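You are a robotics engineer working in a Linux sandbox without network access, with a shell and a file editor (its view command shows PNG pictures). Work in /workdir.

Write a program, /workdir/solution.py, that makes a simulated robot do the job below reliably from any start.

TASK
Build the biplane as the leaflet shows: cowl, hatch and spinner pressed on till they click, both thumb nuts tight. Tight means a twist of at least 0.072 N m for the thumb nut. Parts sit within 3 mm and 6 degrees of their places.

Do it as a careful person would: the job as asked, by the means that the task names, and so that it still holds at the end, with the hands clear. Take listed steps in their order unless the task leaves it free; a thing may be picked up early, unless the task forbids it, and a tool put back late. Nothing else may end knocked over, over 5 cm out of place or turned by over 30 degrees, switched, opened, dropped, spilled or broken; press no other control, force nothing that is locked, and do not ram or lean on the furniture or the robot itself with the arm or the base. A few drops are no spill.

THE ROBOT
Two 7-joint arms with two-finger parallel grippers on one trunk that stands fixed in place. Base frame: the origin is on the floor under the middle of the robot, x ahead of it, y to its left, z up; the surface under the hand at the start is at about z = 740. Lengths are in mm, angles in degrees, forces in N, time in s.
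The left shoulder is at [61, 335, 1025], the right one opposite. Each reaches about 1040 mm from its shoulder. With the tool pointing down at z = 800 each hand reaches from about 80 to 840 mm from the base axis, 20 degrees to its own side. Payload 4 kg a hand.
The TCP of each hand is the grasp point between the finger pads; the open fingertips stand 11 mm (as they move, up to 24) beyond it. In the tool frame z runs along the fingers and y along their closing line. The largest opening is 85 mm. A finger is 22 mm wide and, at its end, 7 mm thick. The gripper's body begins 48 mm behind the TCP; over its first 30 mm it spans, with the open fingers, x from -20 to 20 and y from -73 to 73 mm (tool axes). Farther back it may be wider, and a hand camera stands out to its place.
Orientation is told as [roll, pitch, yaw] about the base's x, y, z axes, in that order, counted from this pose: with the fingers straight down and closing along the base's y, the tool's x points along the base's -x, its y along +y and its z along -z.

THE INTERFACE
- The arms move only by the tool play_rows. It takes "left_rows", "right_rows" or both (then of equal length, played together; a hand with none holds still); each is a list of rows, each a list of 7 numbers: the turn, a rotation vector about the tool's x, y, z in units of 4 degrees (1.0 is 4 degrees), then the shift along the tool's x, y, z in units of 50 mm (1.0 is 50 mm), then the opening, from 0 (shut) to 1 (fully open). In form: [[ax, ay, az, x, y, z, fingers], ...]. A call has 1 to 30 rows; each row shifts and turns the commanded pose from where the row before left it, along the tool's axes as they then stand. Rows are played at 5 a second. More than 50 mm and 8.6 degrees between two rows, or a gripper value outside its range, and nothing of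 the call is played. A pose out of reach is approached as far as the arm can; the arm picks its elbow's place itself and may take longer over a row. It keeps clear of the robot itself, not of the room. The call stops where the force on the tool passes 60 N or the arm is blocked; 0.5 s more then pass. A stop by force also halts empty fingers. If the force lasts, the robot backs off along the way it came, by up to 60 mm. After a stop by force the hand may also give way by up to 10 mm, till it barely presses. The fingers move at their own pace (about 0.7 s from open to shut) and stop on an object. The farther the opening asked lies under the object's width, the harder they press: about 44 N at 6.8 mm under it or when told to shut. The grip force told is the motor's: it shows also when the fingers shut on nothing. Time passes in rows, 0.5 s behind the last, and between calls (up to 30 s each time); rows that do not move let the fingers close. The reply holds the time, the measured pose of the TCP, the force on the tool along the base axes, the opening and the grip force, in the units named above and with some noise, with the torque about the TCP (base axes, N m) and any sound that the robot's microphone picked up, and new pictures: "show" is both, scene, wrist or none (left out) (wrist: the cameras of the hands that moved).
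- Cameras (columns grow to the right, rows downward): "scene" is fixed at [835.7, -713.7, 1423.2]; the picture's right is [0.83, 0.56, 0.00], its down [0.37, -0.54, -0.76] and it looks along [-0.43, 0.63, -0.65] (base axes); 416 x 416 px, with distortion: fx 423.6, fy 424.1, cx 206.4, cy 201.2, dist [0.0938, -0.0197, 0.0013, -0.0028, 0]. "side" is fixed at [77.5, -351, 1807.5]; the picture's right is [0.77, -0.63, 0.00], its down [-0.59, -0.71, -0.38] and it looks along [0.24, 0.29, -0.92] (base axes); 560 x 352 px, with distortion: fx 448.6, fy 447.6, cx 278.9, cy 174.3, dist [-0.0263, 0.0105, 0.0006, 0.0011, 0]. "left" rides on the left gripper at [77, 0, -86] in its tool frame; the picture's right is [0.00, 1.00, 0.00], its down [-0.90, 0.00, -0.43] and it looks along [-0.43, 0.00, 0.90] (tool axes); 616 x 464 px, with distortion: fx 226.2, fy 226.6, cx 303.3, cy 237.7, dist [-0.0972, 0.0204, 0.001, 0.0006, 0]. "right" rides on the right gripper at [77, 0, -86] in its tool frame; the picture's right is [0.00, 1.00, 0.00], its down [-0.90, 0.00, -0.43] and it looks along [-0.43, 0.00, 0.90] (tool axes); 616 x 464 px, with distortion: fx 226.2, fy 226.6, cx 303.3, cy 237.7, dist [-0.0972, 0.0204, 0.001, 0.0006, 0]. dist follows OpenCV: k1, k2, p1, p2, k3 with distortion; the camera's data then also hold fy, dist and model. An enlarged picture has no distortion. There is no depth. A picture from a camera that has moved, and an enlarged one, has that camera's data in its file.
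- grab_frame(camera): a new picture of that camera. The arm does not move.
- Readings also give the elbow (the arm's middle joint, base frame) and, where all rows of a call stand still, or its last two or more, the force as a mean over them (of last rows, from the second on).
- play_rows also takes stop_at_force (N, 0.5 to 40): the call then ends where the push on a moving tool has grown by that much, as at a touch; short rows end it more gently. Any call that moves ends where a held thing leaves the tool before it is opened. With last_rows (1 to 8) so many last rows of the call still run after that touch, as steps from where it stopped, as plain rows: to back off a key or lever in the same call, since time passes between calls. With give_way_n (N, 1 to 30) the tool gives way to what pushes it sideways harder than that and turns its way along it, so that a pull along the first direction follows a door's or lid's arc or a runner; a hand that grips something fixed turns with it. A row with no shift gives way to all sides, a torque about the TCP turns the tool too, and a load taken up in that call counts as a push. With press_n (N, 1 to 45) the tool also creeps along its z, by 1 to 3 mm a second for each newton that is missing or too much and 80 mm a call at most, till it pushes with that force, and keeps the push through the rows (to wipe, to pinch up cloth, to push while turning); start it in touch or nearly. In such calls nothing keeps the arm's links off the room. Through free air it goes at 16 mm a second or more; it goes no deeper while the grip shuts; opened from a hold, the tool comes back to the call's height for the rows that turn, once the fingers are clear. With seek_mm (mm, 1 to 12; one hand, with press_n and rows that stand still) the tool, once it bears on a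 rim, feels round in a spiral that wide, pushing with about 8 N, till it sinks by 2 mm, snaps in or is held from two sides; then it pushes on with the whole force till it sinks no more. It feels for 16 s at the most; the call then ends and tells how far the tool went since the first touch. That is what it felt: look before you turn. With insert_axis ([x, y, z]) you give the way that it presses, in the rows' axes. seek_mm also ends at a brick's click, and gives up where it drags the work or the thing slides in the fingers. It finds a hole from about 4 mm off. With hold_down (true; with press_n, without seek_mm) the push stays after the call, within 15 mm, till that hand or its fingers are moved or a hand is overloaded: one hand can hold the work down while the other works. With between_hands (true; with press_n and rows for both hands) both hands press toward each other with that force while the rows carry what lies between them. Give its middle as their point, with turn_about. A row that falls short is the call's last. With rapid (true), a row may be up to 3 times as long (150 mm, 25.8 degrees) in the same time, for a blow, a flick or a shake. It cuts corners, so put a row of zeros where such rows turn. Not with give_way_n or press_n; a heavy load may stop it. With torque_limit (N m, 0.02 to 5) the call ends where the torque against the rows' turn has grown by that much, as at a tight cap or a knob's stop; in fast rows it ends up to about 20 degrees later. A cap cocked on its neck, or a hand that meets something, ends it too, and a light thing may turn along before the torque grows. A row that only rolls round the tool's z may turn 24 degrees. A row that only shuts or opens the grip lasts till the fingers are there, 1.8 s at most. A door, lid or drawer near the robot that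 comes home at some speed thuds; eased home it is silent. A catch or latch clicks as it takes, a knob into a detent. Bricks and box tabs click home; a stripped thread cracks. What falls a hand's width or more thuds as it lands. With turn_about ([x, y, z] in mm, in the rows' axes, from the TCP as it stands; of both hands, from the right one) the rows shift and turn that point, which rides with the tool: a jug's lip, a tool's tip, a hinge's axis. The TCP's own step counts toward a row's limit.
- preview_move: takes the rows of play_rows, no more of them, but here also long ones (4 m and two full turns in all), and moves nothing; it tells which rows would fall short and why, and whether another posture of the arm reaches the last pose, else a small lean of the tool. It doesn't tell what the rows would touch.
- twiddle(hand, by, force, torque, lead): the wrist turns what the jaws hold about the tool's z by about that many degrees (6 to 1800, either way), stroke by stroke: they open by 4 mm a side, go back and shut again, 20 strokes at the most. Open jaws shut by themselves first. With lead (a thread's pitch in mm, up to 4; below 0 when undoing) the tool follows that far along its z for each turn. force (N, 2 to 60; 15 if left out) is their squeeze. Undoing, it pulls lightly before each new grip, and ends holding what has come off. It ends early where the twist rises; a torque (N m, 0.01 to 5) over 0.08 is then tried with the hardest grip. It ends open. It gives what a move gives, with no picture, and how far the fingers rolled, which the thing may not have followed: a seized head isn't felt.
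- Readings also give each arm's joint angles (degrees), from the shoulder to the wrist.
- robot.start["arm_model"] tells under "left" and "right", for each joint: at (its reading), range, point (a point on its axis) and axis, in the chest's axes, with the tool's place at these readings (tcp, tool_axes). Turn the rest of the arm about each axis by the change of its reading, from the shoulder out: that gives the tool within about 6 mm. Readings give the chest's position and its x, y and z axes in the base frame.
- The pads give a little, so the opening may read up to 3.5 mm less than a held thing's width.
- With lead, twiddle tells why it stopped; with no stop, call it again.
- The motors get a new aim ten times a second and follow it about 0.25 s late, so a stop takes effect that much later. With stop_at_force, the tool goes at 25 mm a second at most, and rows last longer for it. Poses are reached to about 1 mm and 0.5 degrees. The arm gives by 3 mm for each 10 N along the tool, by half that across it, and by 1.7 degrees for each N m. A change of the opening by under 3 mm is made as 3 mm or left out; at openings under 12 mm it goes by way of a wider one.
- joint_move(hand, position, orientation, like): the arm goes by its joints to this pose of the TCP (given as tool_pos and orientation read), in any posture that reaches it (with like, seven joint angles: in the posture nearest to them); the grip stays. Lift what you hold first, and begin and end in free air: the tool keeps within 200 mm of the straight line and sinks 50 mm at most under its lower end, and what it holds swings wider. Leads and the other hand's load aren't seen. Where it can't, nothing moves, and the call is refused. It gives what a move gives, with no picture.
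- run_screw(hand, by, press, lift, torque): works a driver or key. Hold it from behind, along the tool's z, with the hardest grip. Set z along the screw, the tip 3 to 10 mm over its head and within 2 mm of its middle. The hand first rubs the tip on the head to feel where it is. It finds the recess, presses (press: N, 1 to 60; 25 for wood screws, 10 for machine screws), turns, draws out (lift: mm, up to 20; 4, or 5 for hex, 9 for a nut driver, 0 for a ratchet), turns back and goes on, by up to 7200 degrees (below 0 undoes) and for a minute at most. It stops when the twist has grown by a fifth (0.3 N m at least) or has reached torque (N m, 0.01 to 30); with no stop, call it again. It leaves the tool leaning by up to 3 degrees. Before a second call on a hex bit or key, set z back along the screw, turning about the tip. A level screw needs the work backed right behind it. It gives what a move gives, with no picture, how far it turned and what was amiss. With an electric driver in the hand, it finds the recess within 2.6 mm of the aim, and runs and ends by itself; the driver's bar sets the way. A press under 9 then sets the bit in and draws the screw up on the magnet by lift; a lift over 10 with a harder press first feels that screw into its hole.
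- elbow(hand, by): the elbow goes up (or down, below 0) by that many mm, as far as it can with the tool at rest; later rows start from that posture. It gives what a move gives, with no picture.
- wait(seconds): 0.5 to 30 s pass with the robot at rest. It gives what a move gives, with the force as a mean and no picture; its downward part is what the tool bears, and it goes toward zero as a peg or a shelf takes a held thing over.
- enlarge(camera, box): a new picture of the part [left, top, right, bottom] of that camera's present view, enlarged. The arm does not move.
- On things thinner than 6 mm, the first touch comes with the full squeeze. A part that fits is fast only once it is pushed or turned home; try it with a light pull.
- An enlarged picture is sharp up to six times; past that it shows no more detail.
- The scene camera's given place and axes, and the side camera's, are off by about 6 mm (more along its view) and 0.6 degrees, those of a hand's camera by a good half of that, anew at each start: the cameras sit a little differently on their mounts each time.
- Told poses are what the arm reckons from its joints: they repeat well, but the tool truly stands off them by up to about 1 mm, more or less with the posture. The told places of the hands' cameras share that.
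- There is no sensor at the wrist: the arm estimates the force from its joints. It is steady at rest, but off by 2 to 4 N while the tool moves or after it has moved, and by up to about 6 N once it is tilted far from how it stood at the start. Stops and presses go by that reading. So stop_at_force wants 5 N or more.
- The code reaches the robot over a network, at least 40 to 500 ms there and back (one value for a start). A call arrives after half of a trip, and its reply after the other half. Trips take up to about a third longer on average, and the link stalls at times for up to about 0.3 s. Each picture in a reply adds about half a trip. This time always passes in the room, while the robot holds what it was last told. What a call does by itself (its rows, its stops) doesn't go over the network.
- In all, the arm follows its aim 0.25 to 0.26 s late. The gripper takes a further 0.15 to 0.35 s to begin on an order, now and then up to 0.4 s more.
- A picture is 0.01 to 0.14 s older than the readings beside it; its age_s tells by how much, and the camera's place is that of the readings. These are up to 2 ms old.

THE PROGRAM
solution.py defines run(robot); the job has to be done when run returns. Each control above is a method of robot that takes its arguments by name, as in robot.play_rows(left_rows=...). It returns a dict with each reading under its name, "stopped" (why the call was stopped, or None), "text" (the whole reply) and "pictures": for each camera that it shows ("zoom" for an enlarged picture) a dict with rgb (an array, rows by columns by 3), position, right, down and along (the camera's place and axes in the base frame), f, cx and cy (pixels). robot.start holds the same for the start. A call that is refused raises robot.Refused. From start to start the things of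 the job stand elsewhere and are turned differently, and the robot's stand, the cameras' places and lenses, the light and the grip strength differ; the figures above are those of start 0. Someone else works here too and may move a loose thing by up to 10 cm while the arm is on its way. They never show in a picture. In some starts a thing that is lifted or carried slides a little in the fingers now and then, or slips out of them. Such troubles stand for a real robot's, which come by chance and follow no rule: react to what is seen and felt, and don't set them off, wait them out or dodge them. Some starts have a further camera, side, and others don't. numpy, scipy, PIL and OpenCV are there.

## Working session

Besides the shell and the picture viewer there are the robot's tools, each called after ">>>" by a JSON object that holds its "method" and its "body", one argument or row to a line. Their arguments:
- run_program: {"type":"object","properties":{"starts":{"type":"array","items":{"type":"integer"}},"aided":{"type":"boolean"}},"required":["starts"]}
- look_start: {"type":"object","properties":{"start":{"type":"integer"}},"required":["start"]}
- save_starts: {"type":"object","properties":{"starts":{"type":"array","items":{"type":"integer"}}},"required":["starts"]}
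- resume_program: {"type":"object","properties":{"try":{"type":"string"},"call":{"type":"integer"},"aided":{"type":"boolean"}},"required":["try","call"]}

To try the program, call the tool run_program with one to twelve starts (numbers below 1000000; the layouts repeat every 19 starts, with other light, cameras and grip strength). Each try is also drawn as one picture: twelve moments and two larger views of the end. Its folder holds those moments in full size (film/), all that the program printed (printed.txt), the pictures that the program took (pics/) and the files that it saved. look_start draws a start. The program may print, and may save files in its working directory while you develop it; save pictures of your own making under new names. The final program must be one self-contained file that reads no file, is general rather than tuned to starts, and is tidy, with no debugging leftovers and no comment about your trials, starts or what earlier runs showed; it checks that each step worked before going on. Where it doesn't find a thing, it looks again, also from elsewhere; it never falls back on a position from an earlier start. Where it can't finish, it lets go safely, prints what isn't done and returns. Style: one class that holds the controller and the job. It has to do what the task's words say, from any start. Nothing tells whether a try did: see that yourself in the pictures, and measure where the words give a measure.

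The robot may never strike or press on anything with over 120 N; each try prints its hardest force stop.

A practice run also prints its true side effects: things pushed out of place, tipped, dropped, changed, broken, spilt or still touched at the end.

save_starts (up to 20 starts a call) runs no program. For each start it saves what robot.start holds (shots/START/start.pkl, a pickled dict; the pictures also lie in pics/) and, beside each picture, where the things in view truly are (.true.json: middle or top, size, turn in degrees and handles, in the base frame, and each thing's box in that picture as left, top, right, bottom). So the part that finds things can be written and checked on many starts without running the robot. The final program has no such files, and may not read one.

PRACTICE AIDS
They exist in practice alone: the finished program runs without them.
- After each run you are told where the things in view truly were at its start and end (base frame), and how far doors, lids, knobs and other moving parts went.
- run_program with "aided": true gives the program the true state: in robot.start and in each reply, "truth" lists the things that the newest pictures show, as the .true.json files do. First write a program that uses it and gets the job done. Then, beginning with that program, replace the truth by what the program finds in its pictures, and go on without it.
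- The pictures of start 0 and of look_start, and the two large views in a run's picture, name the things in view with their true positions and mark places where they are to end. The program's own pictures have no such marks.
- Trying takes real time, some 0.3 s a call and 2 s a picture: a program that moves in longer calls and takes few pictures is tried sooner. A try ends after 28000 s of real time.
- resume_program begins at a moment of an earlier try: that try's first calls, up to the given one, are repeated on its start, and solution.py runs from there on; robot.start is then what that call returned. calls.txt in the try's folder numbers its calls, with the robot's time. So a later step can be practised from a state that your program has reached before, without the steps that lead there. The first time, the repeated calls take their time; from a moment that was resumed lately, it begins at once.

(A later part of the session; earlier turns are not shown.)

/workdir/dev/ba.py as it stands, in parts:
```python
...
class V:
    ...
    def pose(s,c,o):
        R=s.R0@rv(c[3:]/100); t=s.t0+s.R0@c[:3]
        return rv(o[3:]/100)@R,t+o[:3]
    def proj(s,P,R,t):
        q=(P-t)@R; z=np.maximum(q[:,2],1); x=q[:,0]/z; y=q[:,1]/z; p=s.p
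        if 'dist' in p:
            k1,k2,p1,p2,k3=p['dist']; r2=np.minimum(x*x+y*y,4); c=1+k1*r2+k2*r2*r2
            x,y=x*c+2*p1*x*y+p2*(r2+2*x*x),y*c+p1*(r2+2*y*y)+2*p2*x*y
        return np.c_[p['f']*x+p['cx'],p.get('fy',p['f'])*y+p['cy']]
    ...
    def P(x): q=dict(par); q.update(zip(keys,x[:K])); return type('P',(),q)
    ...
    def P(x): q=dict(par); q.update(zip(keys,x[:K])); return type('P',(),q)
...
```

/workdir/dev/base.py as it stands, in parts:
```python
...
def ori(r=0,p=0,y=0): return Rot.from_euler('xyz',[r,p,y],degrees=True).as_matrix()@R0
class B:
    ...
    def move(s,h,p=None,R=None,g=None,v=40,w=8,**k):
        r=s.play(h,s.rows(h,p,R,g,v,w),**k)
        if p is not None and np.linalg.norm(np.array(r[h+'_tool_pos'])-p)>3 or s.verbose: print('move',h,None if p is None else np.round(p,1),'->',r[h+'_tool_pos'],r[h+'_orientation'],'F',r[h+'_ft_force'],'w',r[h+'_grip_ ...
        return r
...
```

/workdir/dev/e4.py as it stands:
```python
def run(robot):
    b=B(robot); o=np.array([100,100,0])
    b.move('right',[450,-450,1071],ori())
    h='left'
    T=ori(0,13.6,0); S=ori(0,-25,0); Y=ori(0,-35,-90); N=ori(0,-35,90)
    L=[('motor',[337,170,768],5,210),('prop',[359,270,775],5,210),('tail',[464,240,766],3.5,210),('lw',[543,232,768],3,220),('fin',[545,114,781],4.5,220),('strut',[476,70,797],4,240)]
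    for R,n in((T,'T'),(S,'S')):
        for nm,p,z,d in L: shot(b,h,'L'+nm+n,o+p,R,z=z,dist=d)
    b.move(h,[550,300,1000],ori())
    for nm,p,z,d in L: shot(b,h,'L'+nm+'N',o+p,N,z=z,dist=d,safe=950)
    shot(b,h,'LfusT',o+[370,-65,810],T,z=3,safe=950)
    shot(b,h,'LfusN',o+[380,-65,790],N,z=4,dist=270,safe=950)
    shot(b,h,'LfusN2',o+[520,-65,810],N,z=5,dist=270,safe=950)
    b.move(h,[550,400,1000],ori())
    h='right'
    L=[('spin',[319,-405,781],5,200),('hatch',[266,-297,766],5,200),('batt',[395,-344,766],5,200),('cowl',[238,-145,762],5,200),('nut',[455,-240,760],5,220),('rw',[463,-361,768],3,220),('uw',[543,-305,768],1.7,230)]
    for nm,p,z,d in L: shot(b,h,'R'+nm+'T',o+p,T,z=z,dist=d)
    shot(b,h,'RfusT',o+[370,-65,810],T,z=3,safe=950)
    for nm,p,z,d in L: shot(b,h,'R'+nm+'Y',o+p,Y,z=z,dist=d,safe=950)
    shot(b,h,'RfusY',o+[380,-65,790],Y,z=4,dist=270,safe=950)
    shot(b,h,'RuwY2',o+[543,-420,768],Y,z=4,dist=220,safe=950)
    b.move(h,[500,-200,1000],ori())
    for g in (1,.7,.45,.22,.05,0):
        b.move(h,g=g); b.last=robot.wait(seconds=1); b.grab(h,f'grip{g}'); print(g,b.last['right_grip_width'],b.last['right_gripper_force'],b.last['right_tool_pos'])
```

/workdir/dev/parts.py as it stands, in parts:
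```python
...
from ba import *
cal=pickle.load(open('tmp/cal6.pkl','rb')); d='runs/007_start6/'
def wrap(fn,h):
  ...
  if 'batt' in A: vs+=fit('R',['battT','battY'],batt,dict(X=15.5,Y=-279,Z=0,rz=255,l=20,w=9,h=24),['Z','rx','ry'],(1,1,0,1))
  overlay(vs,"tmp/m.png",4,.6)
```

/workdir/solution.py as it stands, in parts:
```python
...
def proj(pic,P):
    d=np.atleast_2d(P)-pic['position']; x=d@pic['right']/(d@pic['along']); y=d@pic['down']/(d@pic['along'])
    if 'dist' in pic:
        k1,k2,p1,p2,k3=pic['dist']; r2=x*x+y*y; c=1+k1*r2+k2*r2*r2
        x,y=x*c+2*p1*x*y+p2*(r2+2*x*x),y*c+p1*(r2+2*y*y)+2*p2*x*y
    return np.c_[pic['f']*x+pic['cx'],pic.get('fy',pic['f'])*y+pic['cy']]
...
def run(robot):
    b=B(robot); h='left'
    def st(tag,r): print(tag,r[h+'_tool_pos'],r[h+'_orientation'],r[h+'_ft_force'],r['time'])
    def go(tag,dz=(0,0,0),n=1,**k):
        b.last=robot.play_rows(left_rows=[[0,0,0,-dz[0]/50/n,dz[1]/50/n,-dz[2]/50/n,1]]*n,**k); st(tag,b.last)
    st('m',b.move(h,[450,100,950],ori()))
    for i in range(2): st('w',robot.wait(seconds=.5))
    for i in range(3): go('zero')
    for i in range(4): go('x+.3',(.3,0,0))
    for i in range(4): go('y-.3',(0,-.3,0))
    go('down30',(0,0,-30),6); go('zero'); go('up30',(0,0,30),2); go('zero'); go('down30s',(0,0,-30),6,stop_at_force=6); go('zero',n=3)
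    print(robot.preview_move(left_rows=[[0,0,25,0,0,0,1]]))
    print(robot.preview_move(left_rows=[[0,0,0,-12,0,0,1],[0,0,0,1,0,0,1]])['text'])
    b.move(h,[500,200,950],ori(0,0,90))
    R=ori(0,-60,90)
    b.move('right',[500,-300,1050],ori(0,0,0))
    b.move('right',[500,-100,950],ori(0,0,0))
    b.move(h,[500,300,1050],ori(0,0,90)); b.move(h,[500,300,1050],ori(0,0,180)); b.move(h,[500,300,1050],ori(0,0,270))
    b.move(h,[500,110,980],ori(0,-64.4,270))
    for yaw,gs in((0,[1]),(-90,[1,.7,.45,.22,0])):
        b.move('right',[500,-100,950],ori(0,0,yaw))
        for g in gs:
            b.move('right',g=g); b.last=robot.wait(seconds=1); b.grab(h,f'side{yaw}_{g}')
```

>>> {"method": "run_program", "body": {
  "starts": [6]
}}

```text
start 6: the program ran to its end; ended at 63 s after 49 calls; force stops 0; side effects: none; picture: runs/008_start6/film.png
truly, at the start (base frame, mm): lower wing middle [643.0, 332.0, 768.0], turned -90.0 degrees; lower wing middle [563.0, -261.0, 768.0], turned -90.0 degrees; wing strut middle [576.0, 170.0, 799.0], turned -90.0 degrees; wing strut middle [576.0, -100.0, 799.0], turned -90.0 degrees; upper wing middle [643.0, -205.0, 768.0], turned -90.0 degrees; tailplane middle [564.0, 340.0, 766.0], turned -90.0 degrees; tail fin middle [645.0, 214.0, 781.0], turned -90.0 degrees; micro receiver middle [484.0, 351.0, 762.0], turned -180.0 degrees; two-cell battery middle [495.0, -244.0, 764.0], turned 165.0 degrees; nose motor middle [437.0, 270.0, 768.0], turned -90.0 degrees; small propeller middle [459.0, 370.0, 782.0], turned -90.0 degrees; thumb nut middle [531.0, -132.0, 758.0], turned 178.0 degrees; thumb nut middle [577.0, -146.0, 758.0], turned 142.0 degrees; top cowl middle [338.0, -45.0, 761.0], turned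 53.0 degrees; canopy hatch middle [366.0, -197.0, 766.0], turned -116.0 degrees; spinner cone middle [419.0, -305.0, 781.0], turned -90.0 degrees
truly, at the end (base frame, mm): lower wing middle [643.0, 332.0, 768.0], turned -90.0 degrees; lower wing middle [563.0, -261.0, 768.0], turned -90.0 degrees; wing strut middle [576.0, 170.0, 799.0], turned -90.0 degrees; wing strut middle [576.0, -100.0, 799.0], turned -90.0 degrees; upper wing middle [643.0, -205.0, 768.0], turned -90.0 degrees; tailplane middle [564.0, 340.0, 766.0], turned -90.0 degrees; tail fin middle [645.0, 214.0, 781.0], turned -90.0 degrees; micro receiver middle [484.0, 351.0, 762.0], turned -180.0 degrees; two-cell battery middle [495.0, -244.0, 764.0], turned 165.0 degrees; nose motor middle [437.0, 270.0, 768.0], turned -90.0 degrees; small propeller middle [459.0, 370.0, 782.0], turned -90.0 degrees; thumb nut middle [531.0, -132.0, 758.0], turned 178.0 degrees; thumb nut middle [577.0, -146.0, 758.0], turned 142.0 degrees; top cowl middle [338.0, -45.0, 761.0], turned 53.0 degrees; canopy hatch middle [366.0, -197.0, 766.0], turned -116.0 degrees; spinner cone middle [419.0, -305.0, 781.0], turned -90.0 degrees
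m [449.6, 99.8, 948.7] [0.2, 0.0, 0.2] [1.0, 0.7, 1.5] 1.6
w [449.8, 99.7, 950.1] [0.0, -0.1, 0.2] [-0.4, 0.7, -0.2] 2.8
w [449.8, 99.7, 950.0] [0.0, -0.1, 0.2] [-0.4, 0.7, -0.2] 4.0
zero [449.8, 99.7, 950.0] [0.0, -0.1, 0.2] [-0.4, 0.8, -0.1] 4.9
zero [449.8, 99.7, 950.0] [0.0, -0.1, 0.2] [-0.3, 0.9, -0.1] 5.8
zero [449.8, 99.7, 950.0] [0.0, -0.1, 0.2] [-0.4, 0.9, -0.2] 6.7
x+.3 [449.8, 99.7, 950.0] [0.0, -0.1, 0.2] [-0.5, 0.8, -0.1] 7.6
x+.3 [449.8, 99.7, 950.0] [0.0, -0.1, 0.2] [-0.4, 0.7, -0.2] 8.5
x+.3 [450.8, 99.9, 950.1] [0.0, 0.0, 0.2] [-1.3, 0.5, -0.7] 9.4
x+.3 [450.7, 99.7, 950.4] [0.0, -0.1, 0.2] [-1.2, 0.5, -0.4] 10.2
y-.3 [450.7, 99.7, 950.4] [0.0, -0.1, 0.2] [-1.1, 0.5, -0.3] 11.1
y-.3 [450.7, 99.7, 950.4] [0.0, -0.1, 0.2] [-1.1, 0.4, -0.4] 12.0
y-.3 [451.4, 99.1, 950.5] [0.0, -0.1, 0.2] [-1.0, 1.1, -0.8] 12.9
y-.3 [451.4, 99.1, 950.6] [0.0, -0.1, 0.2] [-1.1, 1.0, -0.9] 13.8
down30 [451.2, 98.6, 920.1] [0.0, -0.1, 0.2] [-0.7, 0.0, 2.1] 15.8
zero [451.2, 98.5, 920.0] [0.0, -0.1, 0.2] [-0.8, 0.2, 2.4] 16.7
up30 [450.7, 98.4, 950.3] [-0.1, -0.2, 0.2] [0.8, -1.1, -0.5] 17.7
zero [450.6, 98.6, 949.6] [0.0, -0.1, 0.2] [0.7, -1.1, -0.5] 18.6
down30s [451.0, 99.1, 920.3] [0.0, 0.0, 0.2] [-0.5, 0.6, 1.8] 20.5
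zero [451.0, 99.1, 920.4] [0.0, -0.1, 0.2] [-0.6, 0.9, 2.1] 21.8
{'stopped': None, 'text': 'left hand would fall short: row 1 (row 1: joint 6, 7 at its end (1 is at the shoulder); short by 2.0 mm and 9.0 degrees; another posture of the arm reaches the last pose)', 'left hand would fall short': 'row 1 (row 1: joint 6, 7 at its end (1 is at the shoulder); short by 2.0 mm and 9.0 degrees; another posture of the arm reaches the last pose)', 'pictures': {}}
left hand would fall short: row 1, 2 (row 1: joint 4 at its end (1 is at the shoulder); short by 322.0 mm and 0.0 degrees; no clear posture reaches the last pose from here)
```

```bash
cd /workdir && cat > tmp/t.py <<'E'
import sys; sys.path.insert(0,'dev')
from ba import *
from base import ori
cal=pickle.load(open('tmp/cal6.pkl','rb')); c=cal['L'][1][0]
ims=[]
for n,ax,off in (('side0_1',0,0),('side-90_1',1,-11),('side-90_0.45',1,-11),('side-90_0',1,-11)):
    v=V('runs/008_start6/'+n); R,t=v.pose(c,np.zeros(6)); Rt=ori(*v.state['right_orientation']); pt=np.array(v.state['right_tool_pos'])
    a,z=np.meshgrid(np.arange(-90,110 if ax==0 else 90,.5),np.arange(-170,35,.5)); P=np.zeros(a.shape+(3,)); P[...,ax]=a; P[...,2]=z
    P[...,1-ax]=0 if ax==0 else 11*np.sign((Rt.T@(t-pt))[0])
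    uv=v.proj(P.reshape(-1,3)@Rt.T+pt,R,t).reshape(a.shape+(2,)).astype(np.float32)
    im=cv2.remap((255*(v.rgb/255.)**.6).astype(np.uint8)[:,:,::-1],uv[...,0],uv[...,1],cv2.INTER_CUBIC)
    for k in range(-160,35,20): cv2.line(im,(0,(k+170)*2),(999,(k+170)*2),(0,255,255) if k else (0,0,255),1); cv2.putText(im,str(k),(0,(k+170)*2),0,.35,(255,0,0))
    for k in range(-80,110,20): cv2.line(im,((k+90)*2,0),((k+90)*2,999),(0,255,255) if k else (0,0,255),1)
    ims.append(im); print(np.round(Rt.T@(t-pt)))
cv2.imwrite('tmp/m.png',np.hstack(ims))
E
python3 tmp/t.py
```

```text
[  5. 319.  -0.]
[317.  -7.  -2.]
[317.  -7.  -2.]
[317.  -6.  -2.]
```

View /workdir/tmp/m.png

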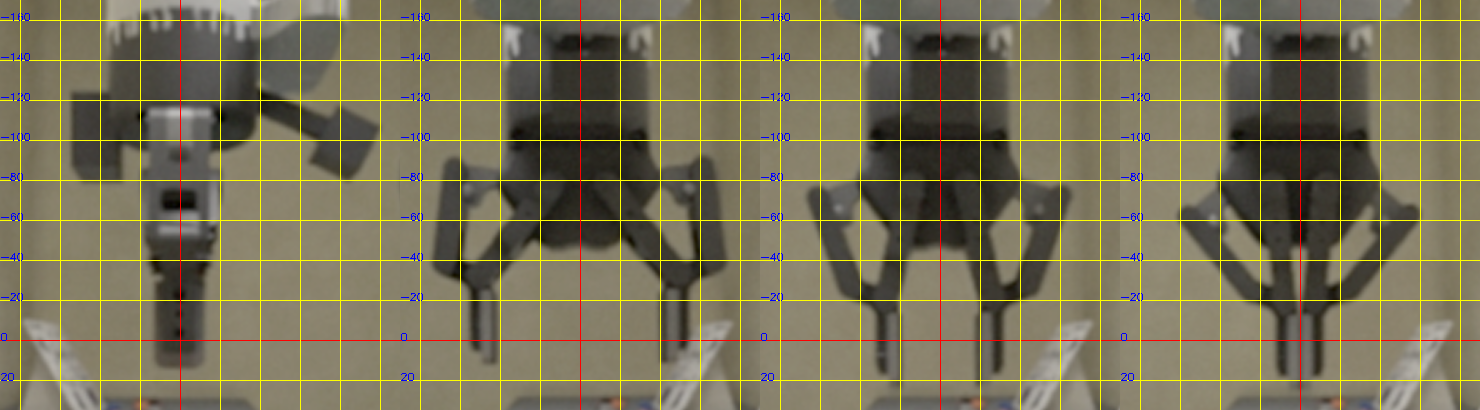

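```bash
cd /workdir
cat > tmp/t.py <<'E'
import sys,json,glob; sys.path.insert(0,'dev')
from ba import *
from collections import defaultdict
S=defaultdict(list); Z=defaultdict(list); tiles=[]
for i in range(19):
    s=pickle.load(open(f'shots/{i}/start.pkl','rb')); T={}
    for f in glob.glob(f'shots/{i}/pics/*.true.json'):
        for t in json.load(open(f))['things']: T[(t['name'],tuple(t['centre']))]=t
    uw=[t for t in T.values() if t['name']=='upper wing'][0]; O=np.array([uw['centre'][0]-163.6,uw['centre'][1]+240,752])
    for t in T.values():
        if t['name'][:3] in('mic','two','thu','top','can') and (t['foot_top_z'][0]!=752 or t['tilt']): print(i,t['name'],t['foot_top_z'],t['tilt'],np.round(t['centre']-O))
    for h in('left','right'):
        v=V('',d=dict(pic=s['pictures'][h])); L=np.log(v.img+6)
        def col(P):
            uv=v.proj(np.atleast_2d(P),v.R0,v.t0); uv=uv[(uv[:,0]>2)&(uv[:,0]<613)&(uv[:,1]>2)&(uv[:,1]<270)].round().astype(int)
            return np.median(L[uv[:,1],uv[:,0]],0) if len(uv) else None
        m=col(O+np.array([[x,y,0] for x in range(-150,40,10) for y in range(-300,300,10)]))
        f=lambda c:[c[0]-c[1],c[2]-c[1],c[1]]
        S['mat'].append(f(m))
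        for t in list(T.values())+[dict(name='table',centre=O+[215,0,0]+[0,260 if h=='left' else -200,0],foot_top_z=[0,740]),dict(name='fus',centre=O+[115,0,0],foot_top_z=[0,812])]:
            if (h=='left')!=(t['centre'][1]>O[1]): continue
            c=col(np.array([[t['centre'][0]+a,t['centre'][1]+b,t['foot_top_z'][1]-2] for a in(-5,0,5) for b in(-5,0,5)]))
            if c is not None: S[t['name']].append(f(c-m))
for k in 'mat,table,fus,upper wing,micro receiver,two-cell battery,thumb nut,top cowl,canopy hatch'.split(','): print(k,len(S[k]),*[np.round(np.percentile(S[k],p,axis=0),2) for p in(3,50,97)])
E
python3 tmp/t.py
```

```text
4 thumb nut [740.0, 753.0] 180 [-177. -198.   -6.]
7 thumb nut [740.0, 753.0] 180 [ 247. -261.   -6.]
7 top cowl [740.0, 779.0] 27 [  7. 415.   8.]
11 thumb nut [740.0, 753.0] 180 [-179. -326.   -6.]
18 top cowl [740.0, 779.0] 26 [102. 415.   7.]
mat 38 [-0.24 -0.26  4.47] [-0.18 -0.17  4.7 ] [-0.09 -0.11  4.87]
table 21 [-0.   -0.64 -0.44] [ 0.07  0.12 -0.24] [0.34 0.28 0.13]
fus 16 [ 1.28 -0.02 -0.62] [ 1.36  0.   -0.53] [ 1.43  0.01 -0.48]
upper wing 16 [ 0.3  -1.39  0.46] [ 0.39 -1.25  0.54] [ 0.42 -1.14  0.68]
micro receiver 19 [-0.35 -0.41  0.11] [-0.13 -0.23  0.27] [-0.05 -0.11  0.44]
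two-cell battery 19 [-0.24  0.44 -0.15] [-0.05  0.54  0.06] [0.04 0.67 0.28]
thumb nut 37 [ 0.07  0.04 -0.74] [ 0.16  0.11 -0.31] [ 0.2   0.16 -0.12]
top cowl 18 [ 0.17  0.   -0.29] [0.21 0.13 0.55] [0.26 0.23 0.81]
canopy hatch 19 [ 0.04  0.19 -0.62] [ 0.14  0.23 -0.51] [ 0.45  0.26 -0.29]
```

```bash
cd /workdir
cat > tmp/t.py <<'E'
import sys,json,glob; sys.path.insert(0,'dev')
from ba import *
def ortho(v,O,z,c=np.zeros(6)):
    y,x=np.meshgrid(np.arange(-450,450.),np.arange(-220,300.)); P=np.stack([x,y,x*0+z],-1).reshape(-1,3)+O
    uv=v.proj(P,*v.pose(c,np.zeros(6))).reshape(x.shape+(2,)).astype(np.float32); return cv2.remap(v.rgb[:,:,::-1],uv[...,0],uv[...,1],cv2.INTER_CUBIC)
s=pickle.load(open('shots/7/start.pkl','rb')); O=np.array([429.4,85,752])
a=ortho(V('',d=dict(pic=s['pictures']['left'])),O,0); b=ortho(V('',d=dict(pic=s['pictures']['right'])),O,0); a[:,:450]=b[:,:450]
for k in range(-400,401,100): cv2.line(a,(k+450,0),(k+450,12),(0,255,255)); cv2.putText(a,str(k),(k+440,24),0,.4,(0,255,255))
for k in range(-200,301,50): cv2.line(a,(0,k+220),(12,k+220),(0,255,255)); cv2.putText(a,str(k),(14,k+224),0,.4,(0,255,255))
cv2.imwrite('tmp/m.png',a)
# easel corners
from scipy.optimize import least_squares
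v=V('runs/003_start0/leaf'); s=pickle.load(open('shots/0/start.pkl','rb')); sc=V('',d=dict(pic=s['pictures']['scene'])); sd=V('',d=dict(pic=s['pictures']['side'])); r=V('',d=dict(pic=s['pictures']['right']))
s6=pickle.load(open('shots/6/start.pkl','rb')); s6=V('',d=dict(pic=s6['pictures']['scene'])); s6.t0=s6.t0-[100,100,0]
for nm,o in dict(bl=[(v,126,122),(sc,240,302),(r,321,258),(s6,316,236)],br=[(v,376,136),(s6,182,152)],tl=[(v,116,302),(s6,375,100)],tr=[(v,366,313),(s6,228,40)]).items():
    q=least_squares(lambda p:np.concatenate([w.proj(p[None],w.R0,w.t0)[0]-[a,b] for w,a,b in o]),[600,0,800]); print(nm,np.round(q.x-[379.4,-65,752]),np.abs(q.fun).max().round(1))
E
python3 tmp/t.py
```

```text
bl [ 240. -215.    3.] 13.0
br [245. 193.  27.] 2.6
tl [ 381. -220.  257.] 6.7
tr [390. 183. 262.] 6.2
```

View /workdir/tmp/m.png

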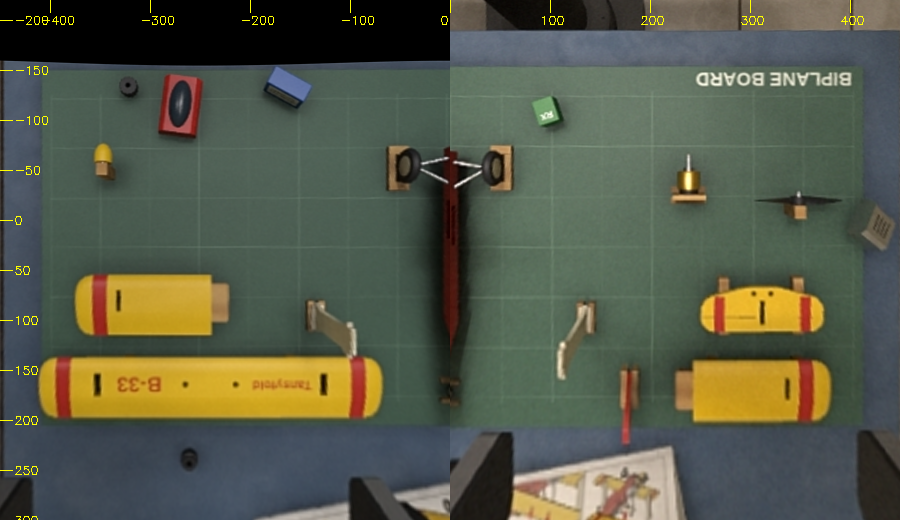

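```bash
mkdir -p /workdir/src && cd /workdir && cat > src/a_geom.py <<'E'
"""Builds the biplane kit as its leaflet shows.

Every part is found by fitting a model of its edges to the hand cameras' pictures: before it is
gripped, again in the fingers, and once more after it has been let go on the plane.

Poses are 4 x 4 matrices, lengths are in mm and angles in degrees.  The board's frame has its origin
on the mat under the middle of the two wing studs, x towards the plane's tail and z up.  A part's own
frame has the board's axes when the part sits on the plane.
"""
from collections import namedtuple
from itertools import product

import cv2
import numpy as np
from scipy.ndimage import gaussian_filter1d
from scipy.optimize import least_squares
from scipy.spatial import ConvexHull
from scipy.spatial.transform import Rotation

inv = np.linalg.inv
norm = np.linalg.norm


# ---------------------------------------------------------------------------------------- poses

def frame(x=0.0, y=0.0, z=0.0, yaw=0.0, pitch=0.0, roll=0.0):
    pose = np.eye(4)
    pose[:3, :3] = Rotation.from_euler("xyz", [roll, pitch, yaw], degrees=True).as_matrix()
    pose[:3, 3] = x, y, z
    return pose


def from_step(step):
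    """The pose of a shift and a rotation vector, six numbers."""
    pose = np.eye(4)
    pose[:3, :3] = Rotation.from_rotvec(step[3:], degrees=True).as_matrix()
    pose[:3, 3] = step[:3]
    return pose


def to_step(pose):
    return np.r_[pose[:3, 3], Rotation.from_matrix(pose[:3, :3]).as_rotvec(degrees=True)]


def apply(pose, points):
    return np.asarray(points, float) @ pose[:3, :3].T + pose[:3, 3]


def shifted(pose, shift):
    """The pose moved along the axes of the frame that it is given in."""
    return frame(*shift) @ pose


def raised(pose, height):
    return shifted(pose, (0, 0, height))


def wrap(angle):
    return (angle + 180) % 360 - 180


def heading(pose):
    """The turn of a pose about the vertical, with its lean taken out."""
    return np.degrees(np.arctan2(pose[1, 0] - pose[0, 1], pose[0, 0] + pose[1, 1]))


def angle_between(a, b):
    return np.degrees(np.arccos(np.clip(np.dot(a, b), -1, 1)))


DOWN = frame(pitch=180)     # the tool with its fingers straight down, closing along y


# --------------------------------------------------------------------------------------- shapes

# edges: sharp edges and printed lines; rounds: point clouds of curved bodies, seen by their
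# outlines; solids: the face planes of convex bodies, which hide things and are in the hand's way.
Shape = namedtuple("Shape", "edges rounds solids corners")


def shape(edges=(), rounds=(), bodies=()):
    solids = [np.unique(ConvexHull(body).equations.round(4), axis=0) for body in bodies]
    edges = np.concatenate(edges) if len(edges) else np.zeros((0, 2, 3))
    return Shape(edges, list(rounds), solids, np.concatenate(bodies))


def line(points, closed=False):
    points = np.array(points, float)
    segments = np.stack([points, np.roll(points, -1, axis=0)], axis=1)
    return segments if closed else segments[:-1]


def rect(x0, x1, y0, y1, z):
    return line([(x0, y0, z), (x1, y0, z), (x1, y1, z), (x0, y1, z)], True)


def box(x0, x1, y0, y1, z0, z1):
    return np.array(list(product((x0, x1), (y0, y1), (z0, z1))), float)


def ring(centre, radius, axis=2, count=24):
    angles = np.arange(count) * 2 * np.pi / count
    points = np.zeros((count, 3))
    points[:, [i for i in range(3) if i != axis]] = np.c_[np.cos(angles), np.sin(angles)]
    return points * radius * (1 + 3.3 / count ** 2) + centre


def circle(centre, radius, axis=2, count=24):
    return line(ring(centre, radius, axis, count), True)


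def turned(profile, axis, centre=(0, 0, 0), count=24):
    """A round body from (place along the axis, radius) pairs."""
    return np.concatenate([ring(centre + np.eye(3)[axis] * at, r, axis, count) for at, r in profile])


def prism(outline, axis, low, high):
    """The corners of an outline drawn out along an axis."""
    return np.concatenate([np.insert(np.array(outline, float), axis, at, axis=1) for at in (low, high)])


def prism_edges(outline, axis, low, high):
    near, far = np.split(prism(outline, axis, low, high), 2)
    return np.concatenate([line(near, True), line(far, True), np.stack([near, far], axis=1)])


def mirrored(points):
    """The points and their mirror images in y."""
    return np.concatenate([points, np.array(points) * (1, -1, 1)])


def both_sides(bodies):
    return bodies + [body * (1, -1, 1) for body in bodies]


def fingertip(width):
    """How far the fingertips stand beyond the TCP at this opening."""
    return 24.3 + 57.15 * (np.sqrt(1 - (width / 114.3 - 0.09) ** 2) - 0.996)


def hand_boxes(width):
    """The gripper at this opening, with its camera and wrist, in the tool's frame."""
    half, tip = width / 2, fingertip(width)
    finger = [(-11, 11, half, half + 7.5, tip - 37.5, tip),
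              (-11.5, 11.5, half + 4, half + 13.5, tip - 40, tip - 5),
              (-15, 15, max(half - 4, 0), half + 31, tip - 52, tip - 38),
              (-20, 20, 0, max(half + 32, 62), -95, min(tip - 50, -48))]
    other = [(x0, x1, -y1, -y0, z0, z1) for x0, x1, y0, y1, z0, z1 in finger]
    return finger + other + [(-56, 40, -40, 40, -170, -80), (64, 101, -24, 24, -120, -79),
                             (-48, 84, -48, 48, -260, -120)]


def hand_shape(width):
    return shape(bodies=[box(*limits) for limits in hand_boxes(width)[:8]])


def hand_points(width):
    """Points on the hand's surface, closest together on the fingers."""
    clouds = []
    for limits in hand_boxes(width):
        spacing = 3 if limits[5] > -10 else 8
        axes = [np.linspace(a, b, int((b - a) / spacing) + 2) for a, b in np.reshape(limits, (3, 2))]
        grid = np.stack(np.meshgrid(*axes), axis=-1).reshape(-1, 3)
        clouds.append(grid[((grid == limits[::2]) | (grid == limits[1::2])).any(axis=1)])
    return np.concatenate(clouds)


def hidden(points, eye, things):
    """Which of the points cannot be seen from the eye for the (shape, pose) things."""
    result = np.zeros(len(points), bool)
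    for body, pose in things:
        back = inv(pose)
        local = apply(back, points)
        rays = apply(back, eye) - local
        for planes in body.solids:
            outside = local @ planes[:, :3].T + planes[:, 3] + 0.25
            slope = rays @ planes[:, :3].T
            slope[np.abs(slope) < 1e-9] = 1e-9
            crossing = -outside / slope
            enter = np.where(slope < 0, crossing, 0).max(axis=1)
            leave = np.where(slope > 0, crossing, 1).min(axis=1)
            result |= np.maximum(enter, 0) < np.minimum(leave, 1)
    return result


def clearance(points, things, enough=25.0):
    """The least distance from the points to the (shape, pose) things; below 0 inside one."""
    least = enough
    for body, pose in things:
        local = apply(inv(pose), points)
        near = (local > body.corners.min(axis=0) - enough) & (local < body.corners.max(axis=0) + enough)
        local = local[near.all(axis=1)]
        for planes in body.solids if len(local) else ():
            least = min(least, (local @ planes[:, :3].T + planes[:, 3]).max(axis=1).min())
    return least


# -------------------------------------------------------------------------------------- the kit

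def fuselage_shape():
    deck = [(-58, 0), (-58, 15.5), (-62.7, 15.5), (-62.7, 11.8), (-65.9, 11.8), (-65.9, 18.9),
            (95.7, 18.9), (143.2, 12), (182.1, 12), (182.1, 0)]
    side = [line([(x, y, 60) for x, y in deck]),
            line([(-65.9, 18.9, 60), (-65.9, 18.9, 22), (95.7, 18.9, 22)]),
            line([(-16.9, 19, 25.5), (19.9, 19, 25.5), (19.9, 19, 32.4), (-16.9, 19, 32.4)], True)]
    top = [rect(-53.5, -24.5, -15.5, 15.5, 63), rect(-51.5, -26.5, -10.5, 10.5, 63),
           rect(38.5, 87.5, -15.5, 15.5, 63), rect(42.5, 83.5, -9.5, 9.5, 63),
           rect(-14, 14, -33, 33, 111.8), rect(154.6, 177.6, -2.5, 2.5, 60)]
    pillars = [np.r_[box(x - 2, x + 2, 12, 16, 60, 61), box(at - 2, at + 2, 24, 28, 108, 109)]
               for x, at in ((-15, -9), (24, 9))]
    bodies = [box(-65.9, 95.7, -18.9, 18.9, 22, 60), box(-14, 14, -33, 33, 108.7, 111.8),
              np.r_[box(95, 95.7, -18.9, 18.9, 22, 60), box(143, 143.2, -12, 12, 44, 60)],
              box(143, 182.1, -12, 12, 44, 60), box(-53.5, -24.5, -15.5, 15.5, 60, 63),
              box(38.5, 87.5, -15.5, 15.5, 60, 63), box(152, 182, -8, 8, 0, 44)]
    bodies += both_sides(pillars + [box(-2.5, 2.5, 21.5, 26.5, 111, 128), box(146, 150, 6, 10, 60, 68),
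                                    box(-73, -27, 39, 61, 0, 8), box(-68, -32, 44, 56, 0, 36)])
    return shape([mirrored(np.concatenate(side))] + top, bodies=bodies)


def stands_shape():
    bodies = [box(-33, -14.5, 218, 252, 0, 6), box(-47, -33, 228, 242, 0, 5),
              box(-16, -4, 330, 340, 0, 36), box(-50.5, -38.5, -345, -335, 0, 36),
              box(143, 181, 170, 187, 0, 11)]
    bodies += both_sides([box(82, 112, 127, 143, 0, 8)])
    bodies += [box(x0, x1, y - 6, y + 6, 0, 12) for x0, x1, y in (
        (55, 111, 268), (55, 111, 342), (132, 196, 258), (132, 196, 344), (52, 116, -258),
        (52, 116, -344), (132, 196, -160), (132, 196, -320))]
    return shape(bodies=bodies)


def block_shape(length, width, height):
    outline = [(-length / 2, -width / 2), (length / 2, -width / 2), (length / 2, width / 2),
               (-length / 2, width / 2)]
    return shape([prism_edges(outline, 2, 0, height)], bodies=[prism(outline, 2, 0, height)])


def cover_shape(length, marks=(), dome=()):
    half = [(19, 0), (19, 10.4), (17, 14.6), (13, 18)]
    outline = half + [(-y, z) for y, z in half[::-1]]
    ends = -length / 2, length / 2
    edges = prism_edges(outline, 0, *ends)
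    edges = edges[~(edges[:, :, 2] == 10.4).all(axis=1)]
    return shape([edges, *marks], bodies=[prism(outline, 0, *ends), *dome])


def hatch_shape():
    foot = ring((0, 0, 18), np.array([23.1, 11, 0]))
    dome = np.r_[foot, ring((0, 0, 24), np.array([16, 7.5, 0]), count=12), [(0, 0, 27)]]
    return cover_shape(54, [line(foot, True)], [dome])


def cowl_shape():
    return cover_shape(36, [rect(x - 0.8, x + 0.8, -8, 8, 18) for x in (-9, -3, 3, 9)])


def motor_shape():
    plate = [(-15, -16), (15, -16), (15, 16), (-15, 16)]
    can = turned([(-8.4, 11), (-24, 11), (-25.5, 10)], 0)
    collar = turned([(-25.5, 5), (-28.5, 5)], 0)
    shaft = turned([(-28.5, 2), (-40.8, 2), (-42, 1.1)], 0, count=12)
    return shape([prism_edges(plate, 0, -4, 0), circle((-25.5, 0, 0), 10, 0)], [can, collar, shaft],
                 [prism(plate, 0, -4, 0), can, collar, shaft, turned([(-4, 9), (-8.4, 9)], 0)])


def propeller_shape():
    hub = turned([(0, 6.8), (-8, 6.8)], 0)
    return shape([circle((-8, 0, 0), 6.8, 0)], [hub], [hub, box(-5, -3, -40, 40, -2, 2)])


def spinner_shape():
    cone = turned([(0, 8), (-7.5, 8), (-11.5, 7), (-15, 5), (-17.3, 2.6), (-18.3, 0.6)], 0)
    return shape([], [cone], [cone])


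def tailplane_shape():
    half = [(-6, 14), (3.2, 49.2), (5.5, 53.2), (12, 57.6), (18, 58), (27.7, 57.7), (33.4, 52.8),
            (36, 48.4)]
    outline = half + [(x, -y) for x, y in half[::-1]]
    marks = [circle((0, 8, 5), 2.5, count=12), line([(5, 36, 5), (34, 36, 5)]),
             line([(5, 46, 5), (34, 46, 5)])]
    faces = [line(corners, True) for corners in np.split(prism(outline, 2, 0, 5), 2)]
    return shape(faces + [mirrored(np.concatenate(marks)), rect(6.6, 29.4, -2.3, 2.3, 5)],
                 bodies=[prism(outline, 2, 0, 5)])


def fin_shape():
    blade = [(-18, 0), (2.5, 43), (9, 47.2), (19, 47.2), (26, 38.6), (27, 10), (23, 0)]
    tab = [(-11, 0), (-11, -10.5), (-9.5, -12), (9.5, -12), (11, -10.5), (11, 0)]
    return shape([prism_edges(blade, 1, -2, 2), prism_edges(tab, 1, -2, 2)],
                 bodies=[prism(blade, 1, -2, 2), prism(tab, 1, -2, 2)])


AEROFOIL = [(-24, 2.3), (-22.5, 4.6), (-19, 6.6), (-13, 7.7), (-4, 8), (8, 7.8), (21, 5.6), (34, 2)]


def wing_body(root, tip):
    section = np.array(AEROFOIL + [(34, 0), (-22, 0)])
    stations = [(root, 1), (tip - 17, 1), (tip - 9, 0.93), (tip - 3, 0.7), (tip, 0.3)]
    return np.concatenate([np.insert((section - (3, 3)) * size + (3, 3), 1, y, axis=1)
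                           for y, size in stations])


def wing_ribs(places):
    return [line([(x, y, z) for x, z in AEROFOIL]) for y in places]


def lower_wing_shape(side):
    flip = np.array([1, side, 1])
    body = prism(AEROFOIL + [(34, 0), (-22, 0)], 1, 0, 114)
    tongue = np.r_[box(-16.5, 19.5, -14.5, 0, 1, 7), box(-15, 18, -16.3, 0, 2.5, 5.5)]
    edges = wing_ribs((0, 99.8, 113.8)) + [
        rect(-10.2, 10.2, 86.7, 90.9, 7.8), line([(-16.5, 0, 7), (-16.5, -14.5, 7)]),
        line([(19.5, 0, 7), (19.5, -14.5, 7)]), line([(34, 0, 2), (34, 112, 2)]),
        line([(-24, 0, 2.3), (-24, 112, 2.3)])]
    return shape([edge * flip for edge in edges], [],
                 [body * flip, wing_body(0, 131) * flip, tongue * flip])


def upper_wing_shape():
    half = wing_ribs((134.4, 148.4)) + [
        rect(-10.9, 10.9, 104.7, 111.3, 8), circle((0, 24, 8), 2.55, count=12),
        line([(34, 0, 2), (34, 146, 2)]), line([(-24, 0, 2.3), (-24, 146, 2.3)])]
    return shape([mirrored(np.concatenate(half))], bodies=[mirrored(wing_body(0, 165))])


def strut_shape():
    half = [(12, 3), (9, 12), (9, 64), (14, 75), (14, 78), (10, 78), (10, 83.5)]
    flange = [(-12, -6), (12, -6), (12, 6), (-12, 6)]
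    edges = [line([(end * x, y, z) for x, z in half]) for end in (1, -1) for y in (-2, 2)]
    edges += [prism_edges(flange, 2, 0, 3), rect(-8.5, 8.5, -0.75, 0.75, 86)]
    edges += [line([(x, -2, 78), (x, 2, 78)]) for x in (-14, 14)]
    head = [(end * x, z) for x, z in half[2:5] for end in (1, -1)]
    foot = [(end * x, z) for x, z in half[:2] for end in (1, -1)]
    return shape(edges, bodies=[prism(flange, 2, 0, 3), box(-9, 9, -2, 2, 3, 64), prism(head, 1, -2, 2),
                                prism(foot, 1, -2, 2), box(-10, 10, -2, 2, 78, 86),
                                box(-10, 10, -2, 2, -7, 0)])


def nut_shape():
    knob, boss = turned([(3, 8.8), (13, 8.8)], 2), turned([(0, 6.5), (3, 6.5)], 2)
    holes = [circle((0, 0, z), 2.6, count=12) for z in (0, 13)]
    return shape(holes + [circle((0, 0, 13), 8.5), circle((0, 0, 0), 6.5)], [knob], [knob, boss])


FUSELAGE = fuselage_shape()
STANDS = stands_shape()
TABLE_Z = -12
GROUND = shape(bodies=[box(-151, 205, -410, 410, -40, 0), box(-900, 900, -900, 900, -60, TABLE_Z)])
EASEL = shape(bodies=[prism([(222, TABLE_Z), (375, 275), (520, TABLE_Z)], 1, -240, 260)])

# tool: the tool's pose in the part's frame; width: the part's width between the pads.
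Grip = namedtuple("Grip", "tool width")


def grip_at(tips, width, yaw=0.0, pitch=0.0):
    """A grip from above with the middle of the fingertips at this point of the part."""
    return Grip(frame(*tips, yaw, pitch) @ DOWN @ frame(z=-fingertip(width)), width)


# stand: where the kit presents the part (None: it lies loose); seat: its place on the plane;
# way, depth: the direction in which it goes in, and how far; push: the force that seats it, in N.
Part = namedtuple("Part", "shape stand seat grips way depth push")
DOWNWARD, AFT = (0, 0, -1), (1, 0, 0)


def lower_wing(side, stand):
    return Part(lower_wing_shape(side), stand, frame(0, 19 * side, 25),
                [grip_at((5, 60 * side, -4), 58, -90 * side)], (0, -side, 0), 16.5, 8)


def strut(side):
    return Part(strut_shape(), frame(97, 135 * side, 8), frame(0, 108 * side, 33),
                [grip_at((0, 0, 42), 4)], DOWNWARD, 7, 6)


def thumb_nut(side):
    return Part(nut_shape(), None, frame(0, 24 * side, 119.8), [grip_at((0, 0, 4), 18)], DOWNWARD, 8, 4)


PARTS = {
    "battery": Part(block_shape(40, 18, 24), None, frame(63, 0, 50), [grip_at((0, 0, 16), 18)],
                    DOWNWARD, 13, 6),
    "receiver": Part(block_shape(24, 20, 20), None, frame(-39, 0, 54), [grip_at((0, 0, 12), 20)],
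                     DOWNWARD, 9, 6),
    "hatch": Part(hatch_shape(), None, frame(63, 0, 60), [grip_at((0, 0, 3), 38)], DOWNWARD, 14, 25),
    "cowl": Part(cowl_shape(), None, frame(-39, 0, 60), [grip_at((0, 0, 3), 38)], DOWNWARD, 14, 25),
    "motor": Part(motor_shape(), frame(-21.5, 235, 16), frame(-58.3, 0, 42), [grip_at((-21, 0, -6), 22)],
                  DOWNWARD, 34, 6),
    "propeller": Part(propeller_shape(), frame(-16.5, 335, 30), frame(-86.9, 0, 42),
                      [grip_at((-4, 0, -7), 80)], AFT, 13.5, 5),
    "spinner": Part(spinner_shape(), frame(-51, -340, 30, pitch=-3.5), frame(-95, 0, 42),
                    [grip_at((-12.5, 0, -6), 16)], AFT, 5.5, 20),
    "tailplane": Part(tailplane_shape(), frame(69.6, 305, 12), frame(148, 0, 60),
                      [grip_at((15, 0, 1), 42, 90), grip_at((15, 0, 1), 42, -90)], DOWNWARD, 8, 6),
    "fin": Part(fin_shape(), frame(161.8, 178.2, 12), frame(166.1, 0, 65), [grip_at((6, 0, 18), 4)],
                DOWNWARD, 12, 6),
    "left wing": lower_wing(1, frame(158.7, 239.3, 12)),
    "right wing": lower_wing(-1, frame(79, -239.2, 12)),
    "left strut": strut(1),
    "right strut": strut(-1),
    "upper wing": Part(upper_wing_shape(), frame(159, -240, 12), frame(0, 0, 111.8),
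                       [grip_at((5, 0, -3), 58, -90), grip_at((5, 0, -3), 58, 90)], DOWNWARD, 16, 8),
    "left nut": thumb_nut(1),
    "right nut": thumb_nut(-1),
}

# rgb: the picture; camera: its told pose; lens: fx, fy, cx, cy and distortion; tool, width: the hand then.
View = namedtuple("View", "hand rgb camera lens tool width")
# score: the share of the model's edges that the pictures show; information: the fit's inverse covariance.
Fit = namedtuple("Fit", "pose score information")

HANDS = {"left": 1, "right": -1}
FULL_OPENING = 85.0


E
cat > src/b_motion.py <<'E'
class BiplaneBuilder:
    """The controller and the job."""

    def __init__(self, robot):
        self.robot = robot
        self.reading = robot.start
        self.aim = {hand: self.tool(hand) for hand in HANDS}
        self.opening = {hand: FULL_OPENING for hand in HANDS}
        self.wide = {hand: robot.start["pictures"][hand] for hand in HANDS}
        self.told_mount = {hand: inv(self.tool(hand)) @ self.camera_pose(self.wide[hand]) for hand in HANDS}
        self.mount_error = {hand: np.eye(4) for hand in HANDS}
        self.board = None       # the board's pose
        self.poses = {}         # where the parts that are not in a hand were last seen
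        self.held = {}          # hand: (part's name, its pose in the tool's frame)
        self.mounted = []

    # ------------------------------------------------------------------------------- moving

    def tool(self, hand):
        roll, pitch, yaw = self.reading[hand + "_orientation"]
        return frame(*self.reading[hand + "_tool_pos"], yaw, pitch, roll) @ DOWN

    def width(self, hand):
        return self.reading[hand + "_grip_width"]

    def force(self, hand):
        return np.array(self.reading[hand + "_ft_force"])

    def wait(self, seconds=0.5):
        self.reading = self.robot.wait(seconds=seconds)

    def rows(self, hand, start, goal, step=40.0, turn=8.0, spin=None):
        """Rows along a straight line, turning by spin about the vertical (the short way if None)."""
        if spin is None:
            spin = wrap(heading(goal @ DOWN) - heading(start @ DOWN))
        lean = to_step(inv(frame(yaw=spin) @ start) @ goal)[3:]
        shift = goal[:3, 3] - start[:3, 3]
        count = int(max(1, np.ceil(norm(shift) / step), np.ceil((abs(spin) + norm(lean)) / turn)))
        rows, before = [], start
        for share in np.arange(1, count + 1) / count:
            pose = frame(yaw=spin * share) @ start @ from_step(np.r_[0, 0, 0, lean * share])
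            pose[:3, 3] = start[:3, 3] + shift * share
            change = to_step(inv(before) @ pose)
            rows.append([*(change[3:] / 4).tolist(), *(change[:3] / 50).tolist(),
                         self.opening[hand] / FULL_OPENING])
            before = pose
        return rows

    def play(self, hand, rows, goal, **options):
        """Plays rows that end at goal; False if the hand was stopped or fell short."""
        for first in range(0, len(rows), 30):
            self.reading = self.robot.play_rows(**{hand + "_rows": rows[first:first + 30]}, **options)
            if self.reading["stopped"]:
                break
        miss = to_step(inv(goal) @ self.tool(hand))
        arrived = not self.reading["stopped"] and norm(miss[:3]) < 8 and norm(miss[3:]) < 3
        if not arrived:
            self.wait()
        self.aim[hand] = goal if arrived else self.tool(hand)
        return arrived

    def move(self, hand, goal, step=40.0, **options):
        return self.play(hand, self.rows(hand, self.aim[hand], goal, step), goal, **options)

    def settle(self, hand, goal, step=10.0):
        """Goes to a pose through free air and takes out what the arm misses it by."""
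        self.move(hand, goal, step)
        self.wait()
        for _ in range(2):
            miss = to_step(inv(self.tool(hand)) @ goal)
            if norm(miss[:3]) < 0.6 and norm(miss[3:]) < 0.4:
                break
            self.aim[hand] = self.tool(hand)
            self.move(hand, goal)
            self.wait()

    def set_fingers(self, hand, width):
        self.opening[hand] = float(np.clip(width, 0, FULL_OPENING))
        self.play(hand, self.rows(hand, self.aim[hand], self.aim[hand]) * 3, self.aim[hand])

    def reaches(self, hand, legs):
        """Whether the arm can follow these (pose, spin) legs from where it is."""
        rows, start = [], self.aim[hand]
        for goal, spin in legs:
            rows += self.rows(hand, start, goal, 1000, 45, spin)
            start = goal
        try:
            return "fall short" not in self.robot.preview_move(**{hand + "_rows": rows})["text"]
        except self.robot.Refused:
            return False

    def bearing(self, hand, pose):
        """The direction of a pose from the foot of this hand's arm."""
        foot = self.robot.start["arm_model"][hand]["point"][0]
        return np.degrees(np.arctan2(pose[1, 3] - foot[1], pose[0, 3] - foot[0]))

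    def spins(self, hand, start, goal, roll):
        """The turns about the vertical that lead to goal, each with the last joint's expected angle."""
        short = wrap(heading(goal @ DOWN) - heading(start @ DOWN))
        swing = wrap(self.bearing(hand, goal) - self.bearing(hand, start))
        options = [(spin, roll + HANDS[hand] * (swing - spin)) for spin in (short, short - 360, short + 360)]
        options.sort(key=lambda option: max(abs(option[1]), 150) + abs(option[0]) / 12)
        return [option for option in options if abs(option[1]) < 250]

    def safe_height(self, hand):
        """The TCP's height at which the hand and its load pass over everything on the board."""
        below = 25.0
        if hand in self.held:
            name, pose = self.held[hand]
            below = max(below, apply(pose, PARTS[name].shape.corners)[:, 2].max())
        return self.board[2, 3] + 128 + 22 + below

    def route(self, hand, goal, then=()):
        """Legs up, across and down to goal, from where the poses in then can be reached too."""
        start = self.aim[hand]
        height = self.safe_height(hand)
        above_start = raised(start, max(0, height - start[2, 3]))
        above_goal = raised(goal, max(0, height - goal[2, 3]))
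        for spin, _ in self.spins(hand, start, goal, self.reading[hand + "_joint angles"][6]):
            legs = [(above_start, None), (above_goal, spin), (goal, None)]
            if self.reaches(hand, legs + [(pose, None) for pose in then]):
                return legs
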